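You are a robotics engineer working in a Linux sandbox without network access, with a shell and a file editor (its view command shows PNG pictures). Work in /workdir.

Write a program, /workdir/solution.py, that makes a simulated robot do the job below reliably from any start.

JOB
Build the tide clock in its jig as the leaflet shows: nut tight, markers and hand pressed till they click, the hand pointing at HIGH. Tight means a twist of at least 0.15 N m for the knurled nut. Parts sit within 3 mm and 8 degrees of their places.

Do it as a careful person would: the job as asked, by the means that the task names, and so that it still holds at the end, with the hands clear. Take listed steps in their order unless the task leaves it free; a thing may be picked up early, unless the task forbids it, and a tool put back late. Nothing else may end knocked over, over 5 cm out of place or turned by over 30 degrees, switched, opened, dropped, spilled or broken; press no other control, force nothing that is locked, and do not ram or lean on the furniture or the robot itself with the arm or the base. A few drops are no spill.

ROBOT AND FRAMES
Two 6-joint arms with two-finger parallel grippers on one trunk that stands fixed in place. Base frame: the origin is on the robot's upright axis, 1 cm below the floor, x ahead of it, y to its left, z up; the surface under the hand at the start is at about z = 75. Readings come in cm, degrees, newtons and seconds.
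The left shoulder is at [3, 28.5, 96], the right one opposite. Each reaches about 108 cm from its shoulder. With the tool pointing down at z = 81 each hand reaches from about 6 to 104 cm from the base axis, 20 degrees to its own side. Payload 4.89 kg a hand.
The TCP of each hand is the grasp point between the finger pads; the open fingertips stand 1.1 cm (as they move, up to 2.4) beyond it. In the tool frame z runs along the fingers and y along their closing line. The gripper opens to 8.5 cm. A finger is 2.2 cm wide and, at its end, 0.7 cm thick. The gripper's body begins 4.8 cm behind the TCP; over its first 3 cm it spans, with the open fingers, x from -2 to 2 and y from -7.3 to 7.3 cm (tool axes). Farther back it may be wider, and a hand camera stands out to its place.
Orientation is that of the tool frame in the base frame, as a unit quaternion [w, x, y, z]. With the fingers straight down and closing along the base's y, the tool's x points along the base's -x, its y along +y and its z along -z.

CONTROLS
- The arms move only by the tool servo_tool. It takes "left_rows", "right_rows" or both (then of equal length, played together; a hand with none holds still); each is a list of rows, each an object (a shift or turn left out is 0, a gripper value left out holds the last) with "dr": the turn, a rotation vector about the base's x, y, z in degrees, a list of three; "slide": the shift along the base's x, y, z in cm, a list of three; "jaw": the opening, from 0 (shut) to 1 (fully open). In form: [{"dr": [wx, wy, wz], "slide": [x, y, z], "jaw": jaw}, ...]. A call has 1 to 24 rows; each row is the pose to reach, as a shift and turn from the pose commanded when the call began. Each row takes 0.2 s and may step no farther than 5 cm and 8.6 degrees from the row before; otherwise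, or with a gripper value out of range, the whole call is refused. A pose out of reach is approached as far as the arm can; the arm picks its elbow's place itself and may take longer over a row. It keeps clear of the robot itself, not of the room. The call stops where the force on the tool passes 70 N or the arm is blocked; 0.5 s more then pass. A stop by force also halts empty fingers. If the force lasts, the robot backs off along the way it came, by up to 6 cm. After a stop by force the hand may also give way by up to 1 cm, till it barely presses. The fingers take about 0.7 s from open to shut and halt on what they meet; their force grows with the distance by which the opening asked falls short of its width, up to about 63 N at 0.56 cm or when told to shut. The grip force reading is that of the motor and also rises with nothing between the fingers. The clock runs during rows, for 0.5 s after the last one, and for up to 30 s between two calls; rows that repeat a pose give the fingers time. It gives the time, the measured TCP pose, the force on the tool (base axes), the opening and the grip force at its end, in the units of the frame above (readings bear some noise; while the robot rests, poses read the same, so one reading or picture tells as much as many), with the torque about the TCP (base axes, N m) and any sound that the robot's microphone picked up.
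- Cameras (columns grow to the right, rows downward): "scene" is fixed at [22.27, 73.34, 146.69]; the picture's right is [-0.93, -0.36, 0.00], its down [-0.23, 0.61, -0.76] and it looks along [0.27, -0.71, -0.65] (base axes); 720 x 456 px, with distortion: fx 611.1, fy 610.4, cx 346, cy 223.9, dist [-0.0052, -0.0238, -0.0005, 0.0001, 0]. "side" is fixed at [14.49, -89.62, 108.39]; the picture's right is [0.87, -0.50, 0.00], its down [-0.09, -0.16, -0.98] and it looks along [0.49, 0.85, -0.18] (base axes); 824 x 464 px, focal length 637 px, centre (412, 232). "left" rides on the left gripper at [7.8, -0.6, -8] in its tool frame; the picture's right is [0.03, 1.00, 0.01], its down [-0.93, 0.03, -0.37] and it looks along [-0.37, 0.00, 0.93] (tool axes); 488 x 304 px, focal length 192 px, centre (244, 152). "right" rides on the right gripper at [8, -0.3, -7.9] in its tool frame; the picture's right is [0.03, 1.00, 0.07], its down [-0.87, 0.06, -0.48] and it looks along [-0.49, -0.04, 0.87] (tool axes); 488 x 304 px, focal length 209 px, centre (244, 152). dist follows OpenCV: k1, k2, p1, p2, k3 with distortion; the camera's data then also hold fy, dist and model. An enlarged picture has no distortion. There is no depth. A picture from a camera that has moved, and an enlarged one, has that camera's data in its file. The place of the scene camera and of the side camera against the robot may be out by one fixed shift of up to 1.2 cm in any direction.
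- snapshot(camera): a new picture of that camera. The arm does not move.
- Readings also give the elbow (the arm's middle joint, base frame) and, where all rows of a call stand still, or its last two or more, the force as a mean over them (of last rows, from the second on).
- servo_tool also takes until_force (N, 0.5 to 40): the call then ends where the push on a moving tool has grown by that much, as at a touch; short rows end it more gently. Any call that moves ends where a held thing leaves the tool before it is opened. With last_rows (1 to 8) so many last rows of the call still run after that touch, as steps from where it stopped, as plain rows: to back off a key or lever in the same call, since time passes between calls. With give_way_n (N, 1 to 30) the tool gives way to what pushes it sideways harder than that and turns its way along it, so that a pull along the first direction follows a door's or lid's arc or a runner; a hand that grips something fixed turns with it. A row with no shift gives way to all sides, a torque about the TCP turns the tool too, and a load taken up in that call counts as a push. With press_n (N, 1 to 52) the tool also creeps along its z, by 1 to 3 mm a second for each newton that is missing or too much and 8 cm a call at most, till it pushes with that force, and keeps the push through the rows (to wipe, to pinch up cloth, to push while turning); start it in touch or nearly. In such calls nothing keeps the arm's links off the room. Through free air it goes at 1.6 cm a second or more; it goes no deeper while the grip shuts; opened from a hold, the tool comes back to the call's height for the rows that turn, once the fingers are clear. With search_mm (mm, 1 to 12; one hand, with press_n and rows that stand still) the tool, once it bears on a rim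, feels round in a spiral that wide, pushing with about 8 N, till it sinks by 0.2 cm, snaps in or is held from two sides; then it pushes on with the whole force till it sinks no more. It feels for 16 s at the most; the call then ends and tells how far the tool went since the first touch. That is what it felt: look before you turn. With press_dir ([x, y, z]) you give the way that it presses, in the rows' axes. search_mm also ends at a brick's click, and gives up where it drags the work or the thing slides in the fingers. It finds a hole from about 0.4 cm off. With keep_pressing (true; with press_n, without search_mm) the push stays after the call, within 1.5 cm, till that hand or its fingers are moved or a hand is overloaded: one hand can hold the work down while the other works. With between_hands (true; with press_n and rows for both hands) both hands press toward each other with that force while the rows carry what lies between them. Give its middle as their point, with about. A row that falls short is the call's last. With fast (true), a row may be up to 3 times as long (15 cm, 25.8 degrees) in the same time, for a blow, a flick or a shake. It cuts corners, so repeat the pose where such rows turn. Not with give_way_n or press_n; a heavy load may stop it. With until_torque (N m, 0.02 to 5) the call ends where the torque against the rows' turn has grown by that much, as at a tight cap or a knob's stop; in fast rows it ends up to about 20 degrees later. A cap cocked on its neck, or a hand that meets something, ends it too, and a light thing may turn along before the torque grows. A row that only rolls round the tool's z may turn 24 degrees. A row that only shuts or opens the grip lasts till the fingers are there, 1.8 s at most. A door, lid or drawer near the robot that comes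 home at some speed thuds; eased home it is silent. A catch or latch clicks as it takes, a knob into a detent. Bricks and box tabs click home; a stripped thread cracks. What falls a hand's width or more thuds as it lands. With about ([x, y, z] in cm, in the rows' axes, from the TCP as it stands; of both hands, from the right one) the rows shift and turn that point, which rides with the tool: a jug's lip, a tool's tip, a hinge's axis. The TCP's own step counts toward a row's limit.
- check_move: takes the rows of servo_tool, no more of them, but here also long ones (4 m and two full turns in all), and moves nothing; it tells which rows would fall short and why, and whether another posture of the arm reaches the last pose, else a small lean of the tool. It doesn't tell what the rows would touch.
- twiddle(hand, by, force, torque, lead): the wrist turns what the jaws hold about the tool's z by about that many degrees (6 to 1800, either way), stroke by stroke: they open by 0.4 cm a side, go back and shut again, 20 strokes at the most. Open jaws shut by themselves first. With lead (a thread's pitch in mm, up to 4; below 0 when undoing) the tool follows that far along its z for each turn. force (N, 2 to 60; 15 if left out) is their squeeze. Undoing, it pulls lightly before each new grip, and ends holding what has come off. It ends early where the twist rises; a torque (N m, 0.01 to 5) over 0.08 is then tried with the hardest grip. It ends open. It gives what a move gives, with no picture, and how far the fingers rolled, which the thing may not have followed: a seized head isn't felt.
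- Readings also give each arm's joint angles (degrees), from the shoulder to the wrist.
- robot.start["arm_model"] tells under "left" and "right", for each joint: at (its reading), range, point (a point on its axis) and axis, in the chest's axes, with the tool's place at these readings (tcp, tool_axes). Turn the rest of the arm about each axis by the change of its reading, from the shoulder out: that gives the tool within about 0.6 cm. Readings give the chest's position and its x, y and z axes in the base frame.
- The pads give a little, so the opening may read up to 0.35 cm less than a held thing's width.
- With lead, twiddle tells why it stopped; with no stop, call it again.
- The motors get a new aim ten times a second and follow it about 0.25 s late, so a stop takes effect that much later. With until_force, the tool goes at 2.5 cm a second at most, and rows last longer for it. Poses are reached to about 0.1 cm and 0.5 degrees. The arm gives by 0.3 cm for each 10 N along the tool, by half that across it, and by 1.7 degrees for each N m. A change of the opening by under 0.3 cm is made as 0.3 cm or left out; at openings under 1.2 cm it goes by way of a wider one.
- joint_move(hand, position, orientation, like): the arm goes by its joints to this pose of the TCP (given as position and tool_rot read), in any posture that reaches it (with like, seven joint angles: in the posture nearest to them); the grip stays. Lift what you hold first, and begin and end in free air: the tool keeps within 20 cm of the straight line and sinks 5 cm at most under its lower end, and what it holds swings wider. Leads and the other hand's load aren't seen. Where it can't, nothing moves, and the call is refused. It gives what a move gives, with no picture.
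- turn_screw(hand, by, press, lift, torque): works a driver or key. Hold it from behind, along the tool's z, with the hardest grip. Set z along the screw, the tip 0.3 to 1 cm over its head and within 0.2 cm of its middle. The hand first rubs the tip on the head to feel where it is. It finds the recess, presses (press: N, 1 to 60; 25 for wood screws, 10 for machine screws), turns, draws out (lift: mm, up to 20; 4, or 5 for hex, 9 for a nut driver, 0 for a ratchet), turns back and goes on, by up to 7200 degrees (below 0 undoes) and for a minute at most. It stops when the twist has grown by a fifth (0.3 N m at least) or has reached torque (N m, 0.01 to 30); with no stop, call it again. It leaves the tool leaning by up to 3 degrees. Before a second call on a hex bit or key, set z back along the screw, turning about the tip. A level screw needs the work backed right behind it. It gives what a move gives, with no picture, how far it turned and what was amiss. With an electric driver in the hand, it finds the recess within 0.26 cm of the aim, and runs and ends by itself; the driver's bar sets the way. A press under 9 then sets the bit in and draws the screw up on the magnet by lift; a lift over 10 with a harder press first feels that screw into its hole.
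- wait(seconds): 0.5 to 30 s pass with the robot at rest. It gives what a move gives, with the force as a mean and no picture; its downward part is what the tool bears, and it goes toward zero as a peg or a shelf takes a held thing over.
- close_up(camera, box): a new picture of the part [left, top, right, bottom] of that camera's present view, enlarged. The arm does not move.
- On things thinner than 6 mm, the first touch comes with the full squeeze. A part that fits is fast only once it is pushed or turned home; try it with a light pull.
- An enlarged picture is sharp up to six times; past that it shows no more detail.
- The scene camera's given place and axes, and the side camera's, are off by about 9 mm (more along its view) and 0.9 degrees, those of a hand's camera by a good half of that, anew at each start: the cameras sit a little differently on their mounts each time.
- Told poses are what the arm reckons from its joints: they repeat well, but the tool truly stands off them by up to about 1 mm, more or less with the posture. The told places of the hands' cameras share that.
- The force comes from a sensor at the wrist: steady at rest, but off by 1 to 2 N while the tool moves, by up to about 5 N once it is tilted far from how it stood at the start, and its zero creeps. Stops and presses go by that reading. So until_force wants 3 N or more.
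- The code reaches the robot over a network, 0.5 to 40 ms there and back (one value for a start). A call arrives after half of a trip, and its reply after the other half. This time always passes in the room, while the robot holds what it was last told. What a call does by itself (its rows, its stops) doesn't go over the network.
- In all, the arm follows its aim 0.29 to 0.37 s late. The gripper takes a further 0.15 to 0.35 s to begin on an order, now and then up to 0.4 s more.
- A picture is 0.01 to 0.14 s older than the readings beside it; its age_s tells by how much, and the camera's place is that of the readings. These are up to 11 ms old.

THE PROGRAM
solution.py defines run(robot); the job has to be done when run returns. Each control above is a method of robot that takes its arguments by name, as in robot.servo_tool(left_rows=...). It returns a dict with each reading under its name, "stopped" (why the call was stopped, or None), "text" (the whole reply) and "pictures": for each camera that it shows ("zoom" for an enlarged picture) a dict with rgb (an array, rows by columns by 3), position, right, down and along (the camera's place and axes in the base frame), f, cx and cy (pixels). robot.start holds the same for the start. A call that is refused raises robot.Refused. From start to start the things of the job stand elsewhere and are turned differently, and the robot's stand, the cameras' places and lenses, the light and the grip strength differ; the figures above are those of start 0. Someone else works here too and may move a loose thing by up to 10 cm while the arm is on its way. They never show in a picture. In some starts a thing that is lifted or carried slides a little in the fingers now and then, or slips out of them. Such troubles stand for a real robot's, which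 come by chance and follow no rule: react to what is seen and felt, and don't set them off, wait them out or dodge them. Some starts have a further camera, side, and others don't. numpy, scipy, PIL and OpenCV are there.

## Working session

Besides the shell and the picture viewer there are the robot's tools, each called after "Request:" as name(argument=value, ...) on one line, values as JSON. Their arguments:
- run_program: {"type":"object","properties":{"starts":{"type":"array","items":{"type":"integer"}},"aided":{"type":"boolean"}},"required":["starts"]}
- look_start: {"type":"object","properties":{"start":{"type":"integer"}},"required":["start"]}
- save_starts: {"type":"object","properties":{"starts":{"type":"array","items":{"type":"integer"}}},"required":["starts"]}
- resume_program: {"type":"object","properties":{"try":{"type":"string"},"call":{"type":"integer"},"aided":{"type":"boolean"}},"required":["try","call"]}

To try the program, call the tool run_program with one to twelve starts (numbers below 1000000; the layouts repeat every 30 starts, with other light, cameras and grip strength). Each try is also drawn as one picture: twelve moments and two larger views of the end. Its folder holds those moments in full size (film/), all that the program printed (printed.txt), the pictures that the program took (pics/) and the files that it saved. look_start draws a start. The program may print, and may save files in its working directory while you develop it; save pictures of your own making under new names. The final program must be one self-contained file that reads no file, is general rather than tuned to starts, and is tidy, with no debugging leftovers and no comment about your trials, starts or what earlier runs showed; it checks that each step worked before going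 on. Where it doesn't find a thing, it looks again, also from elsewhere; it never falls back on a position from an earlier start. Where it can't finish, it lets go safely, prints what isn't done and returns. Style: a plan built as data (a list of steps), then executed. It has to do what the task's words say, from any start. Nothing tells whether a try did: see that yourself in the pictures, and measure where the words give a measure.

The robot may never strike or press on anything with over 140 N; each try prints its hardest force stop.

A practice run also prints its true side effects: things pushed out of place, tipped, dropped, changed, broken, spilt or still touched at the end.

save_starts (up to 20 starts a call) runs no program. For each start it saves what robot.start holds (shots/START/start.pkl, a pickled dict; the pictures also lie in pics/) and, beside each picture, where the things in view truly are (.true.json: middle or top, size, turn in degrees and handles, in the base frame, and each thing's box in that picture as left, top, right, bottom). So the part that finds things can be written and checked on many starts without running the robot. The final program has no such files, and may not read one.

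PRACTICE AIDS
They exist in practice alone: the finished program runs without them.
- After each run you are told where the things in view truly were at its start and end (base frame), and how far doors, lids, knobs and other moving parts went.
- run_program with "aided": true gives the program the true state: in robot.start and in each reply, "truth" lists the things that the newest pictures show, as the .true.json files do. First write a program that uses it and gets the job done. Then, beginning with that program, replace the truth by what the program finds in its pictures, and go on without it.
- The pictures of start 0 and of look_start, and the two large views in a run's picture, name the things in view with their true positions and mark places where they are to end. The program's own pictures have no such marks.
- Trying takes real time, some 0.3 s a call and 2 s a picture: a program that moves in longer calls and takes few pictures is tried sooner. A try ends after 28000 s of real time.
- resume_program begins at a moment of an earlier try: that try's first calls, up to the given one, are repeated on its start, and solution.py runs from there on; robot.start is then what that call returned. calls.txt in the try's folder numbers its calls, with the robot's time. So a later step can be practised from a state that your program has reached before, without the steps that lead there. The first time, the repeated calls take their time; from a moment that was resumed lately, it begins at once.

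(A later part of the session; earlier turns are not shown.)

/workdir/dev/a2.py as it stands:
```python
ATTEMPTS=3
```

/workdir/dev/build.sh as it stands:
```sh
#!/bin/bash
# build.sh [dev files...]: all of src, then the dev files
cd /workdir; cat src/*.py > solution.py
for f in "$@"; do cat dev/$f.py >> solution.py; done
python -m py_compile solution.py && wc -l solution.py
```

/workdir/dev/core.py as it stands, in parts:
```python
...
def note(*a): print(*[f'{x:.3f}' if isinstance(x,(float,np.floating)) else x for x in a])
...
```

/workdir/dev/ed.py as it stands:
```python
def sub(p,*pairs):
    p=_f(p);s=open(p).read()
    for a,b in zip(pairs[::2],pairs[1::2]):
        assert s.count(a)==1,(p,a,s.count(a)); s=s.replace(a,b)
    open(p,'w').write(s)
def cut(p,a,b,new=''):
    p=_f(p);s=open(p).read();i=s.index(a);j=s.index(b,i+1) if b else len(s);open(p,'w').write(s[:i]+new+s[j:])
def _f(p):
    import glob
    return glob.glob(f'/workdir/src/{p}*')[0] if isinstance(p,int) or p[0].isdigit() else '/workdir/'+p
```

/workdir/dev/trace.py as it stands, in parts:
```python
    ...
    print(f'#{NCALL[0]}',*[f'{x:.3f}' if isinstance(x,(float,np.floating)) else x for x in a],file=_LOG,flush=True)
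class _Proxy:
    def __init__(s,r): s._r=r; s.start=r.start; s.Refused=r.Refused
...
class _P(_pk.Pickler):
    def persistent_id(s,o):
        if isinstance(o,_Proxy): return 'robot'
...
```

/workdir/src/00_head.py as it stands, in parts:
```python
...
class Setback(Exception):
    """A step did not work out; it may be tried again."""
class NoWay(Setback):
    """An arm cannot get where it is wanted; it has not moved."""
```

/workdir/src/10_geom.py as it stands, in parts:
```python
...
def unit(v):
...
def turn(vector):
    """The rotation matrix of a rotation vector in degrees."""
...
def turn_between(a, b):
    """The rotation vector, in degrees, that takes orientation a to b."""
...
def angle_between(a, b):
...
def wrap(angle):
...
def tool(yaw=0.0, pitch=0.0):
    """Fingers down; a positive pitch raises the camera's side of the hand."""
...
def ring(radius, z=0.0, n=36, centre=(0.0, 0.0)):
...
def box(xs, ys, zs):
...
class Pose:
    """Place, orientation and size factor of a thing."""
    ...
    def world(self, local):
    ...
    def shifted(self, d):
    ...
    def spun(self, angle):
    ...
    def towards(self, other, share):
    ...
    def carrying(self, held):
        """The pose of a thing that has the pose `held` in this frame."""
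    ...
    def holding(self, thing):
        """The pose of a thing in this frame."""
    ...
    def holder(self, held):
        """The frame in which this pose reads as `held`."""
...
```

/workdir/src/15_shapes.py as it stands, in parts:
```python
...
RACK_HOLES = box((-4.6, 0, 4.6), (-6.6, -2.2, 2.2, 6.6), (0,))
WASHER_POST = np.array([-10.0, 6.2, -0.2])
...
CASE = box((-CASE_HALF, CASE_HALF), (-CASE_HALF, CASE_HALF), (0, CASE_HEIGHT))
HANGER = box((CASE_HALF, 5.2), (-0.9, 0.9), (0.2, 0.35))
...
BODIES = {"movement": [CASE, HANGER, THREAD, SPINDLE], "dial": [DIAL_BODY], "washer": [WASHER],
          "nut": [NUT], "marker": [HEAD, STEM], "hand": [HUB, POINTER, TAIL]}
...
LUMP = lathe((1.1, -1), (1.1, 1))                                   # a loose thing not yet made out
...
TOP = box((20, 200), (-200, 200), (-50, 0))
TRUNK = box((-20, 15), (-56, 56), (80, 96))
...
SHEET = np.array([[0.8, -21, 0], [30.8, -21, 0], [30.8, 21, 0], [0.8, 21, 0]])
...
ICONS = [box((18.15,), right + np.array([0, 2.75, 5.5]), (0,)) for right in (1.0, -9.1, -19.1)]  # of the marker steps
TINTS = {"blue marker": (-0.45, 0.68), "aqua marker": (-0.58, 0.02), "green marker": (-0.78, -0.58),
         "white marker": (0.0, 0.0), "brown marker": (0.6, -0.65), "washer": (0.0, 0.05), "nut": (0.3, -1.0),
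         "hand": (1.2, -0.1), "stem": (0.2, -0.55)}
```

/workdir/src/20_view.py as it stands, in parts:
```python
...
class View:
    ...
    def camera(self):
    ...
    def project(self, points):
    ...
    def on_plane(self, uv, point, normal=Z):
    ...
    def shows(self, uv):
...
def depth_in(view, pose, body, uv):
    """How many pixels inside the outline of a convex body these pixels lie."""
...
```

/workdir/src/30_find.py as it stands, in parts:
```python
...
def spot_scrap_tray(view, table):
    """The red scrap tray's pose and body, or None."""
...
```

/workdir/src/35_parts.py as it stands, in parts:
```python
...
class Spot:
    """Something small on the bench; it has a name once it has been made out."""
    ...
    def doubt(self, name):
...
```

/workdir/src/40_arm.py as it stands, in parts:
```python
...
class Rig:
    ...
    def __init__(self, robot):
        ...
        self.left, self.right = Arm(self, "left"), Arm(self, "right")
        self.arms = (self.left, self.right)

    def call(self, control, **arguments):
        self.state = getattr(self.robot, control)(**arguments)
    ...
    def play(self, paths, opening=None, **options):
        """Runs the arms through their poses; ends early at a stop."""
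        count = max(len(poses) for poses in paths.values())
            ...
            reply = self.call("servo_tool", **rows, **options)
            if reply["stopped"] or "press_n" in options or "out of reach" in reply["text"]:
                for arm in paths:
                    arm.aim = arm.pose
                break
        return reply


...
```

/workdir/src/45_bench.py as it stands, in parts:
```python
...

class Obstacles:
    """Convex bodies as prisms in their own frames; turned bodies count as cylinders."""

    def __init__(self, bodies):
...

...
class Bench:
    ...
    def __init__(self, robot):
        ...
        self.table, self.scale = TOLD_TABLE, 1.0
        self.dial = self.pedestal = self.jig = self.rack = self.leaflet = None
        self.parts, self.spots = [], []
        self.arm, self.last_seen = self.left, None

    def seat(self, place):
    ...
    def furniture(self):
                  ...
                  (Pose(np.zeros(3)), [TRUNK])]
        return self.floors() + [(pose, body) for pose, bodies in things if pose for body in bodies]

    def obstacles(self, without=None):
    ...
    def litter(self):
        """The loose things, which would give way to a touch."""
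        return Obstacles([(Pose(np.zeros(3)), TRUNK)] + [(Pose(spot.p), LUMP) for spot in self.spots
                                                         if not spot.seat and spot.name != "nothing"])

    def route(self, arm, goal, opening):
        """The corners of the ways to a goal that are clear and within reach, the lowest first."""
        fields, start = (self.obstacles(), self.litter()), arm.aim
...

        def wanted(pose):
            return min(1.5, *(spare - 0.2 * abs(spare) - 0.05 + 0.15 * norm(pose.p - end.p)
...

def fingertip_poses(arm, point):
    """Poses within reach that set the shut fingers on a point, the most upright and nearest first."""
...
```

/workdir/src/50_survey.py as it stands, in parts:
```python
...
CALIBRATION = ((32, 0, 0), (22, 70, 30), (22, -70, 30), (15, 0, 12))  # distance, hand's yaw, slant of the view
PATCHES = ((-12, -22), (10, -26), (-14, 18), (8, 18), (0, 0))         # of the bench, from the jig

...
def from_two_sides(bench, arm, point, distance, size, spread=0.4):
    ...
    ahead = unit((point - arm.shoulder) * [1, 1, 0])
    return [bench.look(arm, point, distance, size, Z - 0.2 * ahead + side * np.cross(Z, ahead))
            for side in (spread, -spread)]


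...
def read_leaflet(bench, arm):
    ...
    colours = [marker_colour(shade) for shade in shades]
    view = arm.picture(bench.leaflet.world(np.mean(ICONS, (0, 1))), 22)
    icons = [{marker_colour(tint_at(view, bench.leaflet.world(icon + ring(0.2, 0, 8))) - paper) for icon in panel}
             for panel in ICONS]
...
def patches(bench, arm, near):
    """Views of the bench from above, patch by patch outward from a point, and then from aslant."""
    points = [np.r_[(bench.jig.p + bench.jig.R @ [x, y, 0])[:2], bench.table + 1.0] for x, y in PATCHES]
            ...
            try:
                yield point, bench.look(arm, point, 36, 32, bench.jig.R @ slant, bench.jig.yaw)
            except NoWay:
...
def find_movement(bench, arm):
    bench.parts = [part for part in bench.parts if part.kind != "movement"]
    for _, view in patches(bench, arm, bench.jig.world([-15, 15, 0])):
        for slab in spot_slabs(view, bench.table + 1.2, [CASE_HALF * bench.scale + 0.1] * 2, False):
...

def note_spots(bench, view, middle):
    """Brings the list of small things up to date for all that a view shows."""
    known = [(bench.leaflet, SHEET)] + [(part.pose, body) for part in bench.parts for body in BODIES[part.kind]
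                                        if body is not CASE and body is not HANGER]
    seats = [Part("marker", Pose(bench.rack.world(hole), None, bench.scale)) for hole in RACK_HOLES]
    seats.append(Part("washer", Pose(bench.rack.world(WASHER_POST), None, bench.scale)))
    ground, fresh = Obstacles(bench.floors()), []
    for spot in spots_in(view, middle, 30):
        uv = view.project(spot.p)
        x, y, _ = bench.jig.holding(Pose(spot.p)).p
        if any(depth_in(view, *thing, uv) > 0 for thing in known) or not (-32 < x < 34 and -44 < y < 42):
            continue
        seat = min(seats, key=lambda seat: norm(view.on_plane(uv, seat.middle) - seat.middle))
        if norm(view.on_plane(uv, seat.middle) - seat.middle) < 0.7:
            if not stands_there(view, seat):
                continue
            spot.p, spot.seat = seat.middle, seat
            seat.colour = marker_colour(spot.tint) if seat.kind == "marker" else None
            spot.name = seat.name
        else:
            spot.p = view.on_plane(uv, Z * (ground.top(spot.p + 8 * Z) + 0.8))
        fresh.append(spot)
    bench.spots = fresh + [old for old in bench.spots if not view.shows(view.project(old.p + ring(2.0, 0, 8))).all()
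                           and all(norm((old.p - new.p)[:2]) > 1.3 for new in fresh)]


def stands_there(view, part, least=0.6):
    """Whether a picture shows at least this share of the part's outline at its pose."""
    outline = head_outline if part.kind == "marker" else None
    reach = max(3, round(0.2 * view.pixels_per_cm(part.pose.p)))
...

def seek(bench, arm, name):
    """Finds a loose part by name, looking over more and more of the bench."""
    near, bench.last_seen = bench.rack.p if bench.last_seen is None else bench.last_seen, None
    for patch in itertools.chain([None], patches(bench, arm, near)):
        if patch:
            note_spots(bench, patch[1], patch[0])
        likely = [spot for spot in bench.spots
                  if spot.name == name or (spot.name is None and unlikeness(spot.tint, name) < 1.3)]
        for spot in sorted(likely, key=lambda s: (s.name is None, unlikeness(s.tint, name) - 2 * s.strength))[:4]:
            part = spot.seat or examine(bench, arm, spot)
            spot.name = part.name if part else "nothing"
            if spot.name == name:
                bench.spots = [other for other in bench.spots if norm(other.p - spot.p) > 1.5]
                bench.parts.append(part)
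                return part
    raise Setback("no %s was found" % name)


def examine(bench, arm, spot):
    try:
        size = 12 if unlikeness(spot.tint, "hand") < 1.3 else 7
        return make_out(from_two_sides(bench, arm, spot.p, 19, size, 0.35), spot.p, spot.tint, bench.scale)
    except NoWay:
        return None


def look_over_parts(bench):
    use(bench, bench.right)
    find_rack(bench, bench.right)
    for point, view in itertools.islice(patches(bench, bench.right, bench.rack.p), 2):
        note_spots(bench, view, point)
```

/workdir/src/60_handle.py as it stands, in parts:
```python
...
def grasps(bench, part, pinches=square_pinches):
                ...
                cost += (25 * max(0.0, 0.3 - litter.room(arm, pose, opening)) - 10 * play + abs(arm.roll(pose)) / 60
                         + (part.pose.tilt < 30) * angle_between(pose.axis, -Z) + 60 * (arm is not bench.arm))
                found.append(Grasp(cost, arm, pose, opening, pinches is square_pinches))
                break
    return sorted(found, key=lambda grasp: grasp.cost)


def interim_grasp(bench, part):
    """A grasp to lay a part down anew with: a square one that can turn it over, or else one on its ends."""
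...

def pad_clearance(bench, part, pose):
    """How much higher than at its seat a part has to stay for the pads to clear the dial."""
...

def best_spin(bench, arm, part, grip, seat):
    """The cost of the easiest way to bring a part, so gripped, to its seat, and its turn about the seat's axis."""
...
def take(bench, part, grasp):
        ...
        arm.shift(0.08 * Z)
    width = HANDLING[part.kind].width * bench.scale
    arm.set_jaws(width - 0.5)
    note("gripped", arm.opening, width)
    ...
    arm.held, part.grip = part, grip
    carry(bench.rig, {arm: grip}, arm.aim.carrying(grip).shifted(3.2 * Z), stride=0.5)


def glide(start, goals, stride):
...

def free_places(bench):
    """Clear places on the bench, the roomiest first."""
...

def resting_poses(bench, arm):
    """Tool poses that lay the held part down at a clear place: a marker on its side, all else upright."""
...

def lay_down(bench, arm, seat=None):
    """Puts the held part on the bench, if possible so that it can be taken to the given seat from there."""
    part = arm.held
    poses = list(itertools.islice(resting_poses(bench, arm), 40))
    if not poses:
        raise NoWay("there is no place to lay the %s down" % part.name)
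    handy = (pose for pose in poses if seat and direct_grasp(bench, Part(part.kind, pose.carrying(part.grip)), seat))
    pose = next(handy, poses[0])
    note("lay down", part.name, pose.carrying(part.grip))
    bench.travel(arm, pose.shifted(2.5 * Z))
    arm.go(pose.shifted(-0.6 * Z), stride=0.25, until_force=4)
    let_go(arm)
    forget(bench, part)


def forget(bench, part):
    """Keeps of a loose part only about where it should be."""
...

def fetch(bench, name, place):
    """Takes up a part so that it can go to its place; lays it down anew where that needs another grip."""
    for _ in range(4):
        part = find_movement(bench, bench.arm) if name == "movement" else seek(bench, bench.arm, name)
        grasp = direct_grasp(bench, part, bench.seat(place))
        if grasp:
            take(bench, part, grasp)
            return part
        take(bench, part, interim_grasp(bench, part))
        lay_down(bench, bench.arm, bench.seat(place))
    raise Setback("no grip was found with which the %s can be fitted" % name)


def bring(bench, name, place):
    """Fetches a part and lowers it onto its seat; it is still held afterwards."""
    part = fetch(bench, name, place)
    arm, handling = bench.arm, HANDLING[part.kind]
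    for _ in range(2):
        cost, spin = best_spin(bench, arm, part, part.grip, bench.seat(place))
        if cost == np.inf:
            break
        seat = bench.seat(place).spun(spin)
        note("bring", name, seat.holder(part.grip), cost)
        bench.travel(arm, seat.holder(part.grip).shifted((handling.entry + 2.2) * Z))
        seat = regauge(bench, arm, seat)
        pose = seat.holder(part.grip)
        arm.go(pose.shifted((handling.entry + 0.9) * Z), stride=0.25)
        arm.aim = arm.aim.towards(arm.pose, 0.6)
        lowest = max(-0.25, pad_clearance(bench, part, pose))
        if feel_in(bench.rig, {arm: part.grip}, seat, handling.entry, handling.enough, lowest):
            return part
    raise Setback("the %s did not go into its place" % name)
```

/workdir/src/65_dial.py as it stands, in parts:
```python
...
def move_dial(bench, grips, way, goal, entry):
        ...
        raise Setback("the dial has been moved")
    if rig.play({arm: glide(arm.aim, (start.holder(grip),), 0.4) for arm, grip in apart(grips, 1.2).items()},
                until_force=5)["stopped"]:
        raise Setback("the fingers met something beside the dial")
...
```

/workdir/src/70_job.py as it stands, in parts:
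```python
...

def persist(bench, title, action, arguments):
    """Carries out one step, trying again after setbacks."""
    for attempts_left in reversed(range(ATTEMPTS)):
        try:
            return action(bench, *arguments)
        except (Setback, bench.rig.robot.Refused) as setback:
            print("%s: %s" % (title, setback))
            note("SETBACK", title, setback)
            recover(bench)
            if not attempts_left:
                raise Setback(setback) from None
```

```bash
cd /workdir/dev && python - <<'EOF'
from ed import *
# ---- arm
sub(40,'''        """Runs the arms through their poses; ends early at a stop."""''','''        """Runs the arms through their poses; returns whether they got to the end without a stop."""''',
'''            if reply["stopped"] or "press_n" in options or "out of reach" in reply["text"]:
                for arm in paths:
                    arm.aim = arm.pose
                break
        return reply
''','''            if reply["stopped"] or "out of reach" in reply["text"]:
                for arm in paths:
                    arm.aim = arm.pose
                return False
        return True
''')
# ---- bench
sub(45,'''        self.dial = self.pedestal = self.jig = self.rack = self.leaflet = None
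''','''        self.dial = self.pedestal = self.jig = self.rack = self.leaflet = self.scrap_tray = None
''',
'''        return self.floors() + [(pose, body) for pose, bodies in things if pose for body in bodies]
''','''        return (self.floors() + [(pose, body) for pose, bodies in things if pose for body in bodies]
                + [self.scrap_tray] * bool(self.scrap_tray))
''',
'''        return Obstacles([(Pose(np.zeros(3)), TRUNK)] + [(Pose(spot.p), LUMP) for spot in self.spots
                                                         if not spot.seat and spot.name != "nothing"])
''','''        spots = [spot for spot in self.spots if spot.strength > 0.3 and not spot.seat and not spot.vain_looks]
        return Obstacles([(Pose(np.zeros(3)), TRUNK)] + [(Pose(spot.p), LUMP) for spot in spots])
''')
cut(45,'        def wanted(pose):','def fingertip_poses','''        def berth(pose):
            """The room at a pose, which counts as ample where it grows on the way from a tight end."""
            spare = room(pose) if arm.reaches(pose) else -np.inf
            needed = min(given - 0.2 * abs(given) - 0.05 + 0.15 * norm(pose.p - end.p)
                         + 0.02 * norm(turn_between(pose.R, end.R)) for end, given in ends)
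            return np.inf if spare > needed else spare

        inward, narrow = unit((arm.shoulder + [35, -15 * arm.sign, 0] - (start.p + goal.p) / 2) * [1, 1, 0]), []
        for pull, rise in DETOURS:
            corners = [start, goal]
            if rise is not None:
                top = max(start.p[2], goal.p[2]) + rise
                corners[1:1] = [Pose(np.r_[pose.p[:2], top] + pull * inward, pose.R) for pose in corners]
            way = [pose for a, b in zip(corners, corners[1:]) for pose in arm.path(a, b, 1.5)]
            berths = list(itertools.takewhile(lambda spare: spare > 0.4, map(berth, way)))
            if len(berths) == len(way) and min(berths) > 1.5:
                yield tuple(corners[1:])
            elif len(berths) == len(way):
                narrow.append((min(berths), tuple(corners[1:])))
        yield from (corners for _, corners in sorted(narrow, key=lambda entry: -entry[0]))

    def hover(self, arm, poses, height, opening=None):
        """Brings the tool to this height over the first of the poses that it can get to, and returns that pose."""
        for pose in itertools.islice(poses, 12):
            goal = pose.shifted(height * Z)
            for corners in itertools.islice(self.route(arm, goal, max(arm.opening, opening or 0.0)), 4):
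                if self.rig.can_follow({arm: arm.through(corners + (pose,))}):
                    if not arm.go(*corners, opening=opening) or norm(arm.pose.p - goal.p) > 0.6:
                        arm.aim = arm.pose
                        raise Setback("the %s arm was stopped on its way" % arm.side)
                    arm.aim = arm.aim.towards(arm.pose, 0.3)
                    return pose
        raise NoWay("no clear way for the %s arm" % arm.side)

    def travel(self, arm, goal, opening=None):
        self.hover(arm, [goal], 0.0, opening)

    def park(self, arm):
        rest = Pose([40.0, 70.0 * arm.sign, 114.0], tool(30 * arm.sign))
        if norm(arm.pose.p - rest.p) > 2.0:
            self.travel(arm, rest)

    def look(self, arm, point, distance, size, side=Z, yaw=None, shun=None):
        """A close-up of a point from about this distance, as nearly from the given side as may be.

        The hand turns as little as it can, or else to about `yaw`; `shun` is a side to keep away from.
        """
        obstacles, stations = self.obstacles(), []
        sight = turn(-17 * Y) @ Z
        for spin, pitch, farther in itertools.product(range(-180, 180, 20), range(-43, 48, 10), (0, 8)):
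            R = tool(spin, pitch)
            pose = Pose(point - R @ (arm.camera.p + (distance + farther) * sight), R)
            if arm.reaches(pose):
                cost = angle_between(-R @ sight, side) + abs(pitch) / 5 + 2 * farther
                cost += abs(arm.roll(pose) - arm.roll(arm.aim)) / 20 if yaw is None else abs(wrap(spin - yaw)) / 2
                cost += 0 if shun is None else 4 * max(0.0, 28 - angle_between(-R @ sight, shun))
                stations.append((cost, pose))
        clear = (pose for _, pose in sorted(stations, key=lambda s: s[0])
                 if obstacles.room(arm, pose, FULL_OPENING) > 1.0)
        self.hover(arm, clear, 0.0, FULL_OPENING)
        return arm.picture(point, size)

    def touch(self, arm, point, part=None):
        """Sets the shut fingers on what lies at about this point; returns the height of its top."""
        obstacles = self.obstacles(part)
        clear = (pose for pose in fingertip_poses(arm, point) if obstacles.room(arm, pose.shifted(0.6 * Z), 0.0) > 0.5)
        pose = self.hover(arm, clear, 2.2, 0.0)
        if arm.go(pose.shifted(-0.8 * Z), stride=0.2, until_force=4):
            raise Setback("nothing was felt where something should be")
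        return arm.pose.world(pad_rim(0.0))[:, 2].min()


''')
sub(45,'''

class Obstacles:''','''
DETOURS = ((0, None), (0, 0), (0, 3), (0, 7), (8, 7), (0, 14), (16, 12), (8, 22), (24, 18))  # cm inward, cm upward


class Obstacles:''','''clear and within reach, the lowest first.''','''clear and within reach, the roomy and low ones first.''')
# ---- survey
sub(50,'''    view = arm.picture(bench.leaflet.world(np.mean(ICONS, (0, 1))), 22)
''','''    view = bench.look(arm, bench.leaflet.world(np.mean(ICONS, (0, 1))), 38, 24, bench.jig.R @ [-0.8, 0.0, 0.8])
    if not view.shows(view.project(bench.leaflet.world(np.vstack(ICONS)))).all():
        raise Setback("the leaflet is partly hidden")
''',
'PATCHES = ((-12, -22), (10, -26), (-14, 18), (8, 18), (0, 0))         # of the bench, from the jig',
'PATCHES = ((-12, -20), (10, -24), (0, -42), (-14, 18), (8, 18), (0, 0))  # of the bench, from the jig')
cut(50,'def note_spots','def stands_there','''def note_spots(bench, view, middle):
    """Brings the list of small things up to date for all that a view shows."""
    known = [(bench.leaflet, SHEET)] + [bench.scrap_tray] * bool(bench.scrap_tray)
    known += [(part.pose, body) for part in bench.parts for body in BODIES[part.kind]
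              if body is not CASE and body is not HANGER]
    seats = [Part("marker", Pose(bench.rack.world(hole), None, bench.scale)) for hole in RACK_HOLES]
    seats.append(Part("washer", Pose(bench.rack.world(WASHER_POST), None, bench.scale)))
    ground, fresh = Obstacles(bench.floors()), []
    for spot in spots_in(view, middle, 30):
        uv = view.project(spot.p)
        x, y, _ = bench.jig.holding(Pose(spot.p)).p
        if any(depth_in(view, *thing, uv) > 0 for thing in known) or not (-32 < x < 34 and -56 < y < 42):
            continue
        seat = min(seats, key=lambda seat: norm(view.on_plane(uv, seat.middle) - seat.middle))
        if norm(view.on_plane(uv, seat.middle) - seat.middle) < 0.7:
            if not any(other.seat is seat for other in fresh) and stands_there(view, seat):
                seat.colour = head_colour(view, seat.pose) if seat.kind == "marker" else None
                spot.p, spot.seat, spot.name = seat.middle, seat, seat.name
            else:
                spot.vain_looks = 1
        if not spot.seat:
            spot.p = view.on_plane(uv, Z * (ground.top(spot.p + 8 * Z) + 0.8))
            spot.vain_looks = max(old.vain_looks for old in bench.spots + [spot] if same_spot(spot, old, 0.7))
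        fresh.append(spot)
    bench.spots = fresh + [old for old in bench.spots if not view.shows(view.project(old.p + ring(2.0, 0, 8))).all()
                           and all(norm((old.p - new.p)[:2]) > 1.3 for new in fresh)]


''')
cut(50,'def seek(',None,'''def seek(bench, arm, name):
    """Finds a loose part by name, looking over more and more of the bench and at ever less likely spots."""
    near, bench.last_seen = bench.rack.p if bench.last_seen is None else bench.last_seen, None
    for count, patch in enumerate(itertools.chain([None], patches(bench, arm, near))):
        if patch:
            note_spots(bench, *patch)
        for _ in range(3):
            spot = min(bench.spots, key=lambda spot: spot.doubt(name), default=None)
            if not spot or spot.doubt(name) > 1.1 + 0.08 * count:
                break
            part = spot.seat or examine(bench, arm, spot)
            if not part:
                spot.name, spot.vain_looks = None, spot.vain_looks + 2
                continue
            body = Obstacles([(part.pose, body) for body in BODIES[part.kind]])
            bench.spots = [other for other in bench.spots if body.distance(other.p[None])[0] > 0.7]
            if part.name == name:
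                bench.parts.append(part)
                return part
            bench.spots.append(Spot(part.middle, np.array(TINTS[part.name]), 1.0, part.name))
    raise Setback("no %s was found" % name)


def examine(bench, arm, spot):
    """The loose part that a spot turns out to be, or None."""
    try:
        views = from_two_sides(bench, arm, spot.p, 19, 12 if unlikeness(spot.tint, "hand") < 1.3 else 7, 0.35)
    except NoWay:
        return None
    part = make_out(views, spot, bench.scale)
    return part if part and all(norm(part.middle - other.middle) > 0.6 for other in bench.parts) else None


def look_over_parts(bench):
    use(bench, bench.right)
    find_rack(bench, bench.right)
    views = list(itertools.islice(patches(bench, bench.right, bench.jig.world([0, -50, 0])), 3))
    bench.scrap_tray = spot_scrap_tray(views[0][0], bench.table)
    note("scrap", bench.scrap_tray and (bench.jig.holding(bench.scrap_tray[0]), np.ptp(bench.scrap_tray[1], axis=0)))
    for view, point in views:
        note_spots(bench, view, point)


''')
sub(50,'''                yield point, bench.look(arm, point, 36, 32, bench.jig.R @ slant, bench.jig.yaw)''','''                yield bench.look(arm, point, 36, 32, bench.jig.R @ slant, bench.jig.yaw), point''',
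'''    for _, view in patches(bench, arm, bench.jig.world([-15, 15, 0])):''','''    for view, _ in patches(bench, arm, bench.jig.world([-15, 15, 0])):''',
'''    return [bench.look(arm, point, distance, size, Z - 0.2 * ahead + side * np.cross(Z, ahead))
            for side in (spread, -spread)]
''','''    above, aside = Z - 0.2 * ahead, spread * np.cross(Z, ahead)
    first = bench.look(arm, point, distance, size, above + aside)
    return [first, bench.look(arm, point, distance, size, above - aside, shun=first.camera.p - point)]
''','''    """Views of the bench from above, patch by patch outward from a point, and then from aslant."""''',
'''    """Views of the bench with their middles, patch by patch outward from a point, from above and then aslant."""''')
EOF
grep -n 'stopped"\]\|\.face(' ../src/*.py
```

```text
../src/40_arm.py:194:            if reply["stopped"] or "out of reach" in reply["text"]:
../src/60_handle.py:111:    if arm.go(pose, stride=0.25, until_force=4)["stopped"]:
../src/60_handle.py:142:    if rig.play({arm: [pose.holder(grip) for pose in poses] for arm, grip in grips.items()})["stopped"]:
../src/65_dial.py:90:                until_force=5)["stopped"]:
../src/70_job.py:78:        if "torque asked" in str(reply["stopped"]):
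../src/70_job.py:100:        if arm.shift(-0.3 * Z)["stopped"]:
```

```bash
cd /workdir/dev && python - <<'EOF'
from ed import *
sub(45,'''        self.arm, self.last_seen = self.left, None
''','''        self.arm, self.last_seen, self.bad_grasps = self.left, None, []
''')
sub(60,'''                         + (part.pose.tilt < 30) * angle_between(pose.axis, -Z) + 60 * (arm is not bench.arm))
''','''                         + (part.pose.tilt < 30) * angle_between(pose.axis, -Z) + 60 * (arm is not bench.arm)
                         + sum(30 for bad in bench.bad_grasps
                               if norm(bad.p - pose.p) < 1.0 and norm(turn_between(bad.R, pose.R)) < 20))
''')
cut(60,'def interim_grasp','def pad_clearance','''def interim_grasps(bench, part):
    """Grasps to lay a part down anew with: square ones that can turn it over, and then those on its ends."""
    yield from sorted(grasps(bench, part),
                      key=lambda way: way.cost + 2 * max(90, angle_between(way.pose.axis, -part.pose.axis)))[:4]
    yield from sorted(grasps(bench, part, makeshift_pinches),
                      key=lambda way: way.cost - 60 * (way.pose.R[:, 1] @ part.pose.axis) ** 2)[:8]


''')
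cut(60,'def best_spin','    width = HANDLING[part.kind].width * bench.scale\n    arm.set_jaws','''def spins(bench, arm, part, grip, seat):
    """The costs and turns about its seat's axis with which a part, so gripped, can be set in, the easiest first."""
    handling, obstacles, found = HANDLING[part.kind], bench.obstacles(part), []
    lift = max(0.0, pad_clearance(bench, part, seat.holder(grip)))
    if lift < handling.enough and angle_between(grip.axis, -Z) < (4 if part.kind == "nut" else 64):
        for spin in (0,) if part.kind in ("movement", "hand") else range(0, 360, 15):
            pose = seat.spun(spin).holder(grip).shifted(lift * Z)
            found.append((obstacles.crowding(arm, pose, handling.width + 0.9) + abs(arm.roll(pose)) / 60, spin))
    return sorted(entry for entry in found if entry[0] < np.inf)


def direct_grasps(bench, part, seat):
    """A few grasps with which a part can be set straight into its seat, the easiest first."""
    options = ((grasp, spins(bench, grasp.arm, part, grasp.pose.holding(part.pose), seat))
               for grasp in grasps(bench, part))
    fitting = (grasp._replace(cost=grasp.cost + turns[0][0]) for grasp, turns in options if turns)
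    return sorted(itertools.islice(fitting, 6), key=lambda grasp: grasp.cost)


def approach(bench, part, ways):
    """Brings a hand over a part for the first of these grasps that it can get to; returns that grasp, or None."""
    for grasp in ways:
        use(bench, grasp.arm)
        try:
            bench.hover(grasp.arm, [grasp.pose], 5.0 if part.kind == "movement" else 3.0, grasp.opening)
            return grasp
        except NoWay:
            continue
    return None


def take(bench, part, grasp):
    """Grips and lifts the part over which the hand stands."""
    arm, pose = grasp.arm, grasp.pose
    note("take", part.name, part.pose, arm.side, pose, grasp.cost, grasp.opening, grasp.square)
    if angle_between(arm.pose.carrying(arm.camera).p - part.middle, Z) < 45:
        view = arm.picture(part.middle, 4 + 1.6 * HANDLING[part.kind].width)
        if not stands_there(view, part, 0.4):
            raise Setback("the %s is no longer where it was" % part.name)
    bench.bad_grasps.append(pose)
    if not arm.go(pose, stride=0.25, until_force=4):
        if arm.pose.p[2] > pose.p[2] + 0.3:
            raise Setback("the fingers met something beside the %s" % part.name)
        arm.shift(0.08 * Z)
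''')
sub(60,'''    carry(bench.rig, {arm: grip}, arm.aim.carrying(grip).shifted(3.2 * Z), stride=0.5)
''','''    carry(bench.rig, {arm: grip}, arm.aim.carrying(grip).shifted(3.2 * Z), stride=0.5)
    bench.bad_grasps.pop()
''',
'''    if rig.play({arm: [pose.holder(grip) for pose in poses] for arm, grip in grips.items()})["stopped"]:''',
'''    if not rig.play({arm: [pose.holder(grip) for pose in poses] for arm, grip in grips.items()}):''')
cut(60,'def free_places','def resting_poses','''def free_places(bench, arm):
    """Clear places on the bench, the roomiest and handiest first."""
    ground = Pose(np.r_[bench.jig.p[:2], bench.table], bench.jig.R)
    places = ground.world(box(range(-18, 14, 2), range(-44, 32, 2), (0,)))
    room = np.min([field.distance(places + Z) for field in (bench.obstacles(TOP), bench.litter())], 0)
    stretch = norm((places - arm.shoulder - [46, -22 * arm.sign, 0])[:, :2], axis=1)
    chosen = []
    for k in np.argsort(0.08 * stretch - np.minimum(room, 7.0)):
        if room[k] > 3.0 and all(norm(places[k] - other) > 7 for other in chosen):
            chosen.append(places[k])
    return chosen


''')
sub(60,'free_places(bench):','free_places(bench, arm):')
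cut(60,'def lay_down','def forget','''def lay_down(bench, arm, seat=None):
    """Puts the held part on the bench, if possible so that it can be taken to the given seat from there."""
    part = arm.held

    def handy(pose):
        return any(grasp.arm is arm for grasp in direct_grasps(bench, Part(part.kind, pose.carrying(part.grip)), seat))

    poses = list(itertools.islice(resting_poses(bench, arm), 40))
    pose = bench.hover(arm, itertools.chain(itertools.islice(filter(handy, poses), 4 * bool(seat)), poses), 2.5)
    note("lay down", part.name, pose.carrying(part.grip))
    arm.go(pose.shifted(-0.6 * Z), stride=0.25, until_force=4)
    let_go(arm)
    forget(bench, part)


''')
cut(60,'def fetch',None,'''def fetch(bench, name, place):
    """Takes up a part so that it can go to its place; lays it down anew where that needs another grip."""
    for _ in range(4):
        part = find_movement(bench, bench.arm) if name == "movement" else seek(bench, bench.arm, name)
        direct = approach(bench, part, direct_grasps(bench, part, bench.seat(place)))
        grasp = direct or approach(bench, part, interim_grasps(bench, part))
        if not grasp:
            raise Setback("there is no room to grip the %s" % name)
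        take(bench, part, grasp)
        if direct:
            return part
        lay_down(bench, bench.arm, bench.seat(place))
    raise Setback("no grip was found with which the %s can be fitted" % name)


def bring(bench, name, place):
    """Fetches a part and lowers it onto its seat; it is still held afterwards."""
    part = fetch(bench, name, place)
    arm, handling = bench.arm, HANDLING[part.kind]
    for _ in range(2):
        seat = bench.seat(place)
        poses = [seat.spun(spin).holder(part.grip) for _, spin in spins(bench, arm, part, part.grip, seat)]
        seat = bench.hover(arm, poses, handling.entry + 2.2).carrying(part.grip)
        note("bring", name, seat.holder(part.grip))
        seat = regauge(bench, arm, seat)
        pose = seat.holder(part.grip)
        arm.go(pose.shifted((handling.entry + 0.9) * Z), stride=0.25)
        arm.aim = arm.aim.towards(arm.pose, 0.6)
        lowest = max(-0.25, pad_clearance(bench, part, pose))
        if feel_in(bench.rig, {arm: part.grip}, seat, handling.entry, handling.enough, lowest):
            return part
    raise Setback("the %s did not go into its place" % name)


''')
sub(65,'''    if rig.play({arm: glide(arm.aim, (start.holder(grip),), 0.4) for arm, grip in apart(grips, 1.2).items()},
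                until_force=5)["stopped"]:''','''    if not rig.play({arm: glide(arm.aim, (start.holder(grip),), 0.4) for arm, grip in apart(grips, 1.2).items()},
                    until_force=5):''')
sub(70,'''        if arm.shift(-0.3 * Z)["stopped"]:''','''        if not arm.shift(-0.3 * Z):''')
cut(70,'def persist',None,'''def persist(bench, title, action, arguments):
    """Carries out one step, trying again after setbacks."""
    for attempt in range(ATTEMPTS):
        try:
            if attempt:
                recover(bench)
            return action(bench, *arguments)
        except bench.rig.mishaps as setback:
            print("%s: %s" % (title, setback))
            note("SETBACK", title, repr(setback), where(setback))
    raise Setback("could not " + title)


''')
sub(40,'''        self.arms = (self.left, self.right)
''','''        self.arms = (self.left, self.right)
        self.mishaps = (Setback, robot.Refused, ValueError, IndexError, cv2.error)
''')
sub('dev/trace.py','class _Proxy:','''def where(e): return ' '.join(f.name for f in _tb.extract_tb(e.__traceback__)[1:])
class _Proxy:''')
EOF
cat a2.py; ./build.sh trace full a2
```

```text
ATTEMPTS=3
2185 solution.py
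```

Request:
run_program(starts=[31,32,33,34,35,36])

```text
start 31: the program ran to its end; ended at 960 s after 579 calls; force stops 0; side effects: none; picture: runs/020_start31/film.png
truly, at the start (base frame, cm): clock movement middle [43.2, 17.7, 77.5], turned 84.0 degrees; tide dial middle [64.6, 22.9, 79.9], turned 15.0 degrees; dial washer middle [47.6, -17.5, 76.5], turned -27.0 degrees; sea glass marker middle [58.2, -18.5, 76.8], turned 119.0 degrees; sea glass marker middle [53.3, -17.8, 76.8], turned -180.0 degrees; sea glass marker middle [73.5, -36.8, 75.8], turned 80.0 degrees; sea glass marker middle [56.9, -40.6, 75.8], turned -168.0 degrees; sea glass marker middle [71.0, -25.7, 75.8], turned -71.0 degrees; sea glass marker middle [56.9, -27.8, 76.8], turned 133.0 degrees; sea glass marker middle [62.5, -23.8, 76.8], turned 156.0 degrees; sea glass marker middle [57.6, -23.1, 76.8], turned 77.0 degrees; sea glass marker middle [73.3, -9.3, 75.8], turned -31.0 degrees; sea glass marker middle [52.7, -22.5, 76.8], turned -9.0 degrees; sea glass marker middle [52.0, -27.1, 76.8], turned -129.0 degrees; sea glass marker middle [83.1, -30.7, 75.8], turned 29.0 degrees; knurled nut middle [47.3, -21.2, 75.8], turned -8.0 degrees
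truly, at the end (base frame, cm): clock movement middle [61.8, -2.7, 78.8], turned -92.0 degrees; tide dial middle [60.5, -2.6, 78.6], turned -92.0 degrees; dial washer middle [60.5, -2.6, 79.3], turned 44.0 degrees; sea glass marker middle [67.9, -2.9, 79.4], turned 117.0 degrees; sea glass marker middle [66.8, -6.5, 79.4], turned -167.0 degrees; sea glass marker middle [54.0, -6.1, 79.4], turned -66.0 degrees; sea glass marker middle [60.8, 4.8, 79.4], turned -176.0 degrees; sea glass marker middle [56.6, -8.9, 79.4], turned -157.0 degrees; sea glass marker middle [64.0, -9.1, 79.4], turned 132.0 degrees; sea glass marker middle [53.1, -2.3, 79.4], turned -176.0 degrees; sea glass marker middle [57.1, 3.9, 79.4], turned 105.0 degrees; sea glass marker middle [64.5, 3.7, 79.4], turned -100.0 degrees; sea glass marker middle [60.3, -10.0, 79.4], turned -26.0 degrees; sea glass marker middle [54.3, 1.3, 79.4], turned -86.0 degrees; sea glass marker middle [83.1, -30.7, 75.8], turned 29.0 degrees; knurled nut middle [60.5, -2.6, 79.9], turned 7.0 degrees
press the aqua marker in at 11 o'clock: there is no room to grip the aqua marker
press the aqua marker in at 11 o'clock: there is no room to grip the aqua marker
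press the aqua marker in at 11 o'clock: there is no room to grip the aqua marker
Traceback (most recent call last):
  File "solution.py", line 2181, in run
    persist(b,*step)
    ~~~~~~~^^^^^^^^^
  File "solution.py", line 2102, in persist
    raise Setback("could not " + title)
<run_path>.Setback: could not press the aqua marker in at 11 o'clock

start 32: the program ran to its end; ended at 1140 s after 703 calls; force stops 0; side effects: none; picture: runs/020_start32/film.png
truly, at the start (base frame, cm): clock movement middle [28.0, 33.6, 76.1], turned 88.0 degrees; tide dial middle [48.5, 38.8, 78.5], turned -50.0 degrees; dial washer middle [43.1, -3.9, 75.1], turned 165.0 degrees; sea glass marker middle [57.9, -13.9, 75.4], turned -25.0 degrees; sea glass marker middle [45.0, -0.3, 74.4], turned 15.0 degrees; sea glass marker middle [69.0, -14.4, 74.4], turned -94.0 degrees; sea glass marker middle [53.0, -13.6, 75.4], turned -102.0 degrees; sea glass marker middle [47.8, -17.8, 75.4], turned -155.0 degrees; sea glass marker middle [63.0, 4.3, 74.4], turned 38.0 degrees; sea glass marker middle [48.5, -8.5, 75.4], turned -18.0 degrees; sea glass marker middle [48.1, -13.2, 75.4], turned -90.0 degrees; sea glass marker middle [53.7, -4.2, 75.4], turned 128.0 degrees; sea glass marker middle [64.2, -5.9, 74.4], turned -6.0 degrees; sea glass marker middle [53.3, -8.9, 75.4], turned 49.0 degrees; sea glass marker middle [63.1, -23.7, 74.4], turned 12.0 degrees; knurled nut middle [32.2, -0.6, 74.0], turned 74.0 degrees
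truly, at the end (base frame, cm): clock movement middle [49.9, 13.2, 77.4], turned -85.0 degrees; tide dial middle [48.6, 13.1, 77.1], turned -85.0 degrees; dial washer middle [48.7, 13.1, 77.9], turned 168.0 degrees; sea glass marker middle [55.9, 13.8, 78.0], turned -6.0 degrees; sea glass marker middle [42.6, 8.9, 78.0], turned 39.0 degrees; sea glass marker middle [52.8, 7.1, 78.0], turned 178.0 degrees; sea glass marker middle [49.2, 5.8, 78.0], turned -97.0 degrees; sea glass marker middle [55.2, 10.0, 78.0], turned -135.0 degrees; sea glass marker middle [45.5, 6.4, 78.0], turned 113.0 degrees; sea glass marker middle [41.3, 12.4, 78.0], turned 2.0 degrees; sea glass marker middle [41.9, 16.1, 78.0], turned -115.0 degrees; sea glass marker middle [51.6, 19.7, 78.0], turned 149.0 degrees; sea glass marker middle [47.9, 20.4, 78.0], turned 129.0 degrees; sea glass marker middle [44.3, 19.1, 78.0], turned 114.0 degrees; sea glass marker middle [54.6, 17.3, 78.0], turned -67.0 degrees; knurled nut middle [48.6, 13.1, 78.4], turned -174.0 degrees
set the movement into the jig: the left arm was stopped on its way
set the movement into the jig: no clear way for the left arm
press the aqua marker in at 4 o'clock: the fingers met something beside the aqua marker
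DONE

start 33: the program ran to its end; ended at 991 s after 653 calls; force stops 0; side effects: none; picture: runs/020_start33/film.png
truly, at the start (base frame, cm): clock movement middle [44.6, 18.4, 75.7], turned -132.0 degrees; tide dial middle [57.8, 30.4, 78.0], turned -91.0 degrees; dial washer middle [56.3, -13.9, 74.7], turned -165.0 degrees; sea glass marker middle [72.0, -16.7, 75.0], turned -28.0 degrees; sea glass marker middle [62.4, -17.5, 75.0], turned -153.0 degrees; sea glass marker middle [78.0, -27.4, 74.0], turned -16.0 degrees; sea glass marker middle [51.4, -22.6, 74.0], turned -91.0 degrees; sea glass marker middle [67.2, -17.1, 75.0], turned 144.0 degrees; sea glass marker middle [76.7, -9.8, 74.0], turned -144.0 degrees; sea glass marker middle [67.6, -21.7, 75.0], turned 63.0 degrees; sea glass marker middle [81.4, -23.2, 74.0], turned -74.0 degrees; sea glass marker middle [66.8, -12.5, 75.0], turned 110.0 degrees; sea glass marker middle [62.8, -22.1, 75.0], turned 100.0 degrees; sea glass marker middle [62.0, -13.0, 75.0], turned 37.0 degrees; sea glass marker middle [71.0, -32.9, 74.0], turned 9.0 degrees; knurled nut middle [44.2, -15.1, 73.6], turned 157.0 degrees
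truly, at the end (base frame, cm): clock movement middle [64.4, 3.5, 77.0], turned -84.0 degrees; tide dial middle [63.2, 3.3, 76.7], turned -85.0 degrees; dial washer middle [63.1, 3.3, 77.4], turned -149.0 degrees; sea glass marker middle [70.4, 4.0, 77.5], turned -23.0 degrees; sea glass marker middle [69.7, 0.3, 77.5], turned -147.0 degrees; sea glass marker middle [57.3, -0.8, 77.5], turned 94.0 degrees; sea glass marker middle [62.5, 10.5, 77.5], turned -157.0 degrees; sea glass marker middle [67.4, -2.5, 77.5], turned 135.0 degrees; sea glass marker middle [60.2, -3.2, 77.5], turned -125.0 degrees; sea glass marker middle [56.0, 2.7, 77.5], turned 53.0 degrees; sea glass marker middle [69.1, 7.5, 77.5], turned -146.0 degrees; sea glass marker middle [59.0, 9.2, 77.5], turned 131.0 degrees; sea glass marker middle [63.9, -3.8, 77.5], turned 76.0 degrees; sea glass marker middle [56.6, 6.4, 77.5], turned 73.0 degrees; sea glass marker middle [66.2, 9.9, 77.5], turned -21.0 degrees; knurled nut middle [63.1, 3.4, 78.0], turned 180.0 degrees
DONE
                   ~~~~~~^^^
  File "solution.py", line 1169, in park
    self.travel(arm, rest)
    ~~~~~~~~~~~^^^^^^^^^^^
  File "solution.py", line 1164, in travel
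    self.hover(arm, [goal], 0.0, opening)
    ~~~~~~~~~~^^^^^^^^^^^^^^^^^^^^^^^^^^^
  File "solution.py", line 1161, in hover
    raise NoWay("no clear way for the %s arm" % arm.side)
<run_path>.NoWay: no clear way for the right arm

start 34: the program ran to its end; ended at 1073 s after 674 calls; force stops 0; side effects: none; picture: runs/020_start34/film.png
truly, at the start (base frame, cm): clock movement middle [46.4, -4.8, 76.6], turned -8.0 degrees; tide dial middle [60.8, 14.9, 79.1], turned -41.0 degrees; dial washer middle [56.0, -22.7, 75.7], turned 17.0 degrees; sea glass marker middle [68.8, -32.0, 75.9], turned 138.0 degrees; sea glass marker middle [70.8, -22.5, 75.9], turned -167.0 degrees; sea glass marker middle [84.3, -28.1, 75.0], turned 149.0 degrees; sea glass marker middle [62.1, -43.4, 75.0], turned 36.0 degrees; sea glass marker middle [62.1, -25.0, 75.9], turned 42.0 degrees; sea glass marker middle [67.6, -27.8, 75.9], turned -10.0 degrees; sea glass marker middle [66.5, -23.7, 75.9], turned 158.0 degrees; sea glass marker middle [72.0, -26.6, 75.9], turned 77.0 degrees; sea glass marker middle [65.5, -12.1, 75.0], turned -83.0 degrees; sea glass marker middle [61.0, -20.8, 75.9], turned 165.0 degrees; sea glass marker middle [58.3, -32.3, 75.4], turned 48.0 degrees; sea glass marker middle [69.6, -18.4, 75.9], turned 152.0 degrees; knurled nut middle [47.6, -24.1, 74.6], turned 17.0 degrees
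truly, at the end (base frame, cm): clock movement middle [61.9, -0.4, 77.7], turned -87.0 degrees; tide dial middle [60.8, -0.4, 77.5], turned -87.0 degrees; dial washer middle [60.7, -0.4, 78.2], turned 48.0 degrees; sea glass marker middle [67.5, -0.1, 78.3], turned -174.0 degrees; sea glass marker middle [57.7, -6.4, 78.3], turned -133.0 degrees; sea glass marker middle [55.1, -4.1, 78.3], turned 66.0 degrees; sea glass marker middle [60.4, 6.3, 78.3], turned -109.0 degrees; sea glass marker middle [66.8, -3.5, 78.3], turned 106.0 degrees; sea glass marker middle [64.4, -6.1, 78.3], turned 24.0 degrees; sea glass marker middle [54.1, -0.8, 78.3], turned -138.0 degrees; sea glass marker middle [57.1, 5.2, 78.3], turned 110.0 degrees; sea glass marker middle [63.8, 5.6, 78.3], turned -15.0 degrees; sea glass marker middle [61.1, -7.2, 78.3], turned -146.0 degrees; sea glass marker middle [66.4, 3.2, 78.3], turned 69.0 degrees; sea glass marker middle [54.8, 2.6, 78.3], turned -160.0 degrees; knurled nut middle [60.7, -0.5, 78.7], turned -96.0 degrees
press the hand on, pointing at HIGH: no clear way for the right arm
DONE

start 35: the program ran to its end; ended at 815 s after 518 calls; force stops 0; side effects: tide marker5 is still touched; picture: runs/020_start35/film.png
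truly, at the start (base frame, cm): clock movement middle [30.9, 2.7, 77.2], turned 1.0 degrees; tide dial middle [47.6, 15.9, 79.8], turned -88.0 degrees; dial washer middle [38.2, -24.7, 76.2], turned 165.0 degrees; sea glass marker middle [42.1, -38.0, 76.5], turned 35.0 degrees; sea glass marker middle [47.2, -34.2, 76.5], turned 70.0 degrees; sea glass marker middle [56.9, -45.8, 75.6], turned 95.0 degrees; sea glass marker middle [43.6, -24.9, 76.5], turned -21.0 degrees; sea glass marker middle [47.7, -29.8, 76.5], turned -124.0 degrees; sea glass marker middle [58.0, -24.3, 75.6], turned -148.0 degrees; sea glass marker middle [43.1, -29.3, 76.5], turned 174.0 degrees; sea glass marker middle [62.0, -32.7, 75.6], turned -71.0 degrees; sea glass marker middle [46.5, -20.0, 75.6], turned 147.0 degrees; sea glass marker middle [52.2, -30.3, 76.5], turned 154.0 degrees; sea glass marker middle [42.6, -33.7, 76.5], turned -8.0 degrees; sea glass marker middle [50.7, -45.9, 75.6], turned -171.0 degrees; knurled nut middle [25.9, -15.2, 75.2], turned -4.0 degrees
truly, at the end (base frame, cm): clock movement middle [48.1, -7.9, 78.4], turned -92.0 degrees; tide dial middle [46.8, -7.9, 78.1], turned -92.0 degrees; dial washer middle [46.8, -7.8, 78.8], turned -168.0 degrees; sea glass marker middle [53.7, -8.2, 78.9], turned 63.0 degrees; sea glass marker middle [52.6, -11.6, 78.9], turned 39.0 degrees; sea glass marker middle [56.9, -45.8, 75.6], turned 95.0 degrees; sea glass marker middle [46.5, -14.8, 78.9], turned -7.0 degrees; sea glass marker middle [50.0, -14.0, 78.9], turned -50.0 degrees; sea glass marker middle [60.6, 21.4, 78.7], turned -90.0 degrees; sea glass marker middle [39.9, -7.6, 78.9], turned -174.0 degrees; sea glass marker middle [62.0, -32.7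, 75.6], turned -71.0 degrees; sea glass marker middle [46.5, -20.0, 75.6], turned 147.0 degrees; sea glass marker middle [47.1, -1.0, 78.9], turned 168.0 degrees; sea glass marker middle [42.6, -33.7, 76.5], turned -8.0 degrees; sea glass marker middle [50.7, -45.9, 75.6], turned -171.0 degrees; knurled nut middle [46.9, -7.8, 79.4], turned 8.0 degrees
press the aqua marker in at 4 o'clock: no clear way for the left arm
press the aqua marker in at 4 o'clock: no clear way for the left arm
press the aqua marker in at 4 o'clock: no clear way for the left arm
Traceback (most recent call last):
  File "solution.py", line 2181, in run
    persist(b,*step)
    ~~~~~~~^^^^^^^^^
  File "solution.py", line 2102, in persist
    raise Setback("could not " + title)
<run_path>.Setback: could not press the aqua marker in at 4 o'clock

start 36: the program ran to its end; ended at 191 s after 156 calls; force stops 0; side effects: none; picture: runs/020_start36/film.png
truly, at the start (base frame, cm): clock movement middle [35.3, 21.2, 77.5], turned -67.0 degrees; tide dial middle [51.5, 19.8, 79.8], turned 88.0 degrees; dial washer middle [42.2, -24.6, 76.5], turned -161.0 degrees; sea glass marker middle [54.6, -31.3, 76.8], turned -123.0 degrees; sea glass marker middle [38.4, -4.8, 75.8], turned 171.0 degrees; sea glass marker middle [57.6, -45.1, 75.8], turned -5.0 degrees; sea glass marker middle [50.7, -36.9, 76.8], turned -68.0 degrees; sea glass marker middle [52.6, -22.0, 76.8], turned -164.0 degrees; sea glass marker middle [57.5, -21.0, 76.8], turned -82.0 degrees; sea glass marker middle [53.6, -26.6, 76.8], turned 178.0 degrees; sea glass marker middle [59.4, -30.3, 76.8], turned 177.0 degrees; sea glass marker middle [49.7, -32.3, 76.8], turned 48.0 degrees; sea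 glass marker middle [65.3, -24.7, 75.8], turned -30.0 degrees; sea glass marker middle [48.8, -27.7, 76.8], turned 78.0 degrees; sea glass marker middle [52.6, -42.5, 75.8], turned -102.0 degrees; knurled nut middle [32.5, -12.8, 75.4], turned -154.0 degrees
truly, at the end (base frame, cm): clock movement middle [52.8, -4.7, 78.8], turned -90.0 degrees; tide dial middle [50.5, 1.5, 81.3], turned -136.0 degrees; dial washer middle [42.2, -24.6, 76.5], turned -161.0 degrees; sea glass marker middle [54.6, -31.3, 76.8], turned -123.0 degrees; sea glass marker middle [38.4, -4.8, 75.8], turned 171.0 degrees; sea glass marker middle [57.6, -45.1, 75.8], turned -5.0 degrees; sea glass marker middle [50.7, -36.9, 76.8], turned -68.0 degrees; sea glass marker middle [52.6, -22.0, 76.8], turned -164.0 degrees; sea glass marker middle [57.5, -21.0, 76.8], turned -82.0 degrees; sea glass marker middle [53.6, -26.6, 76.8], turned 178.0 degrees; sea glass marker middle [59.4, -30.3, 76.8], turned 177.0 degrees; sea glass marker middle [49.7, -32.3, 76.8], turned 48.0 degrees; sea glass marker middle [65.3, -24.7, 75.8], turned -30.0 degrees; sea glass marker middle [48.8, -27.7, 76.8], turned 78.0 degrees; sea glass marker middle [52.6, -42.5, 75.8], turned -102.0 degrees; knurled nut middle [32.5, -12.8, 75.4], turned -154.0 degrees
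lay the dial over the movement: a part was lost or stopped while it was carried
lay the dial over the movement: the dial is not where it was
lay the dial over the movement: the dial is not where it was
Traceback (most recent call last):
  File "solution.py", line 2181, in run
    persist(b,*step)
    ~~~~~~~^^^^^^^^^
  File "solution.py", line 2102, in persist
    raise Setback("could not " + title)
<run_path>.Setback: could not lay the dial over the movement
```

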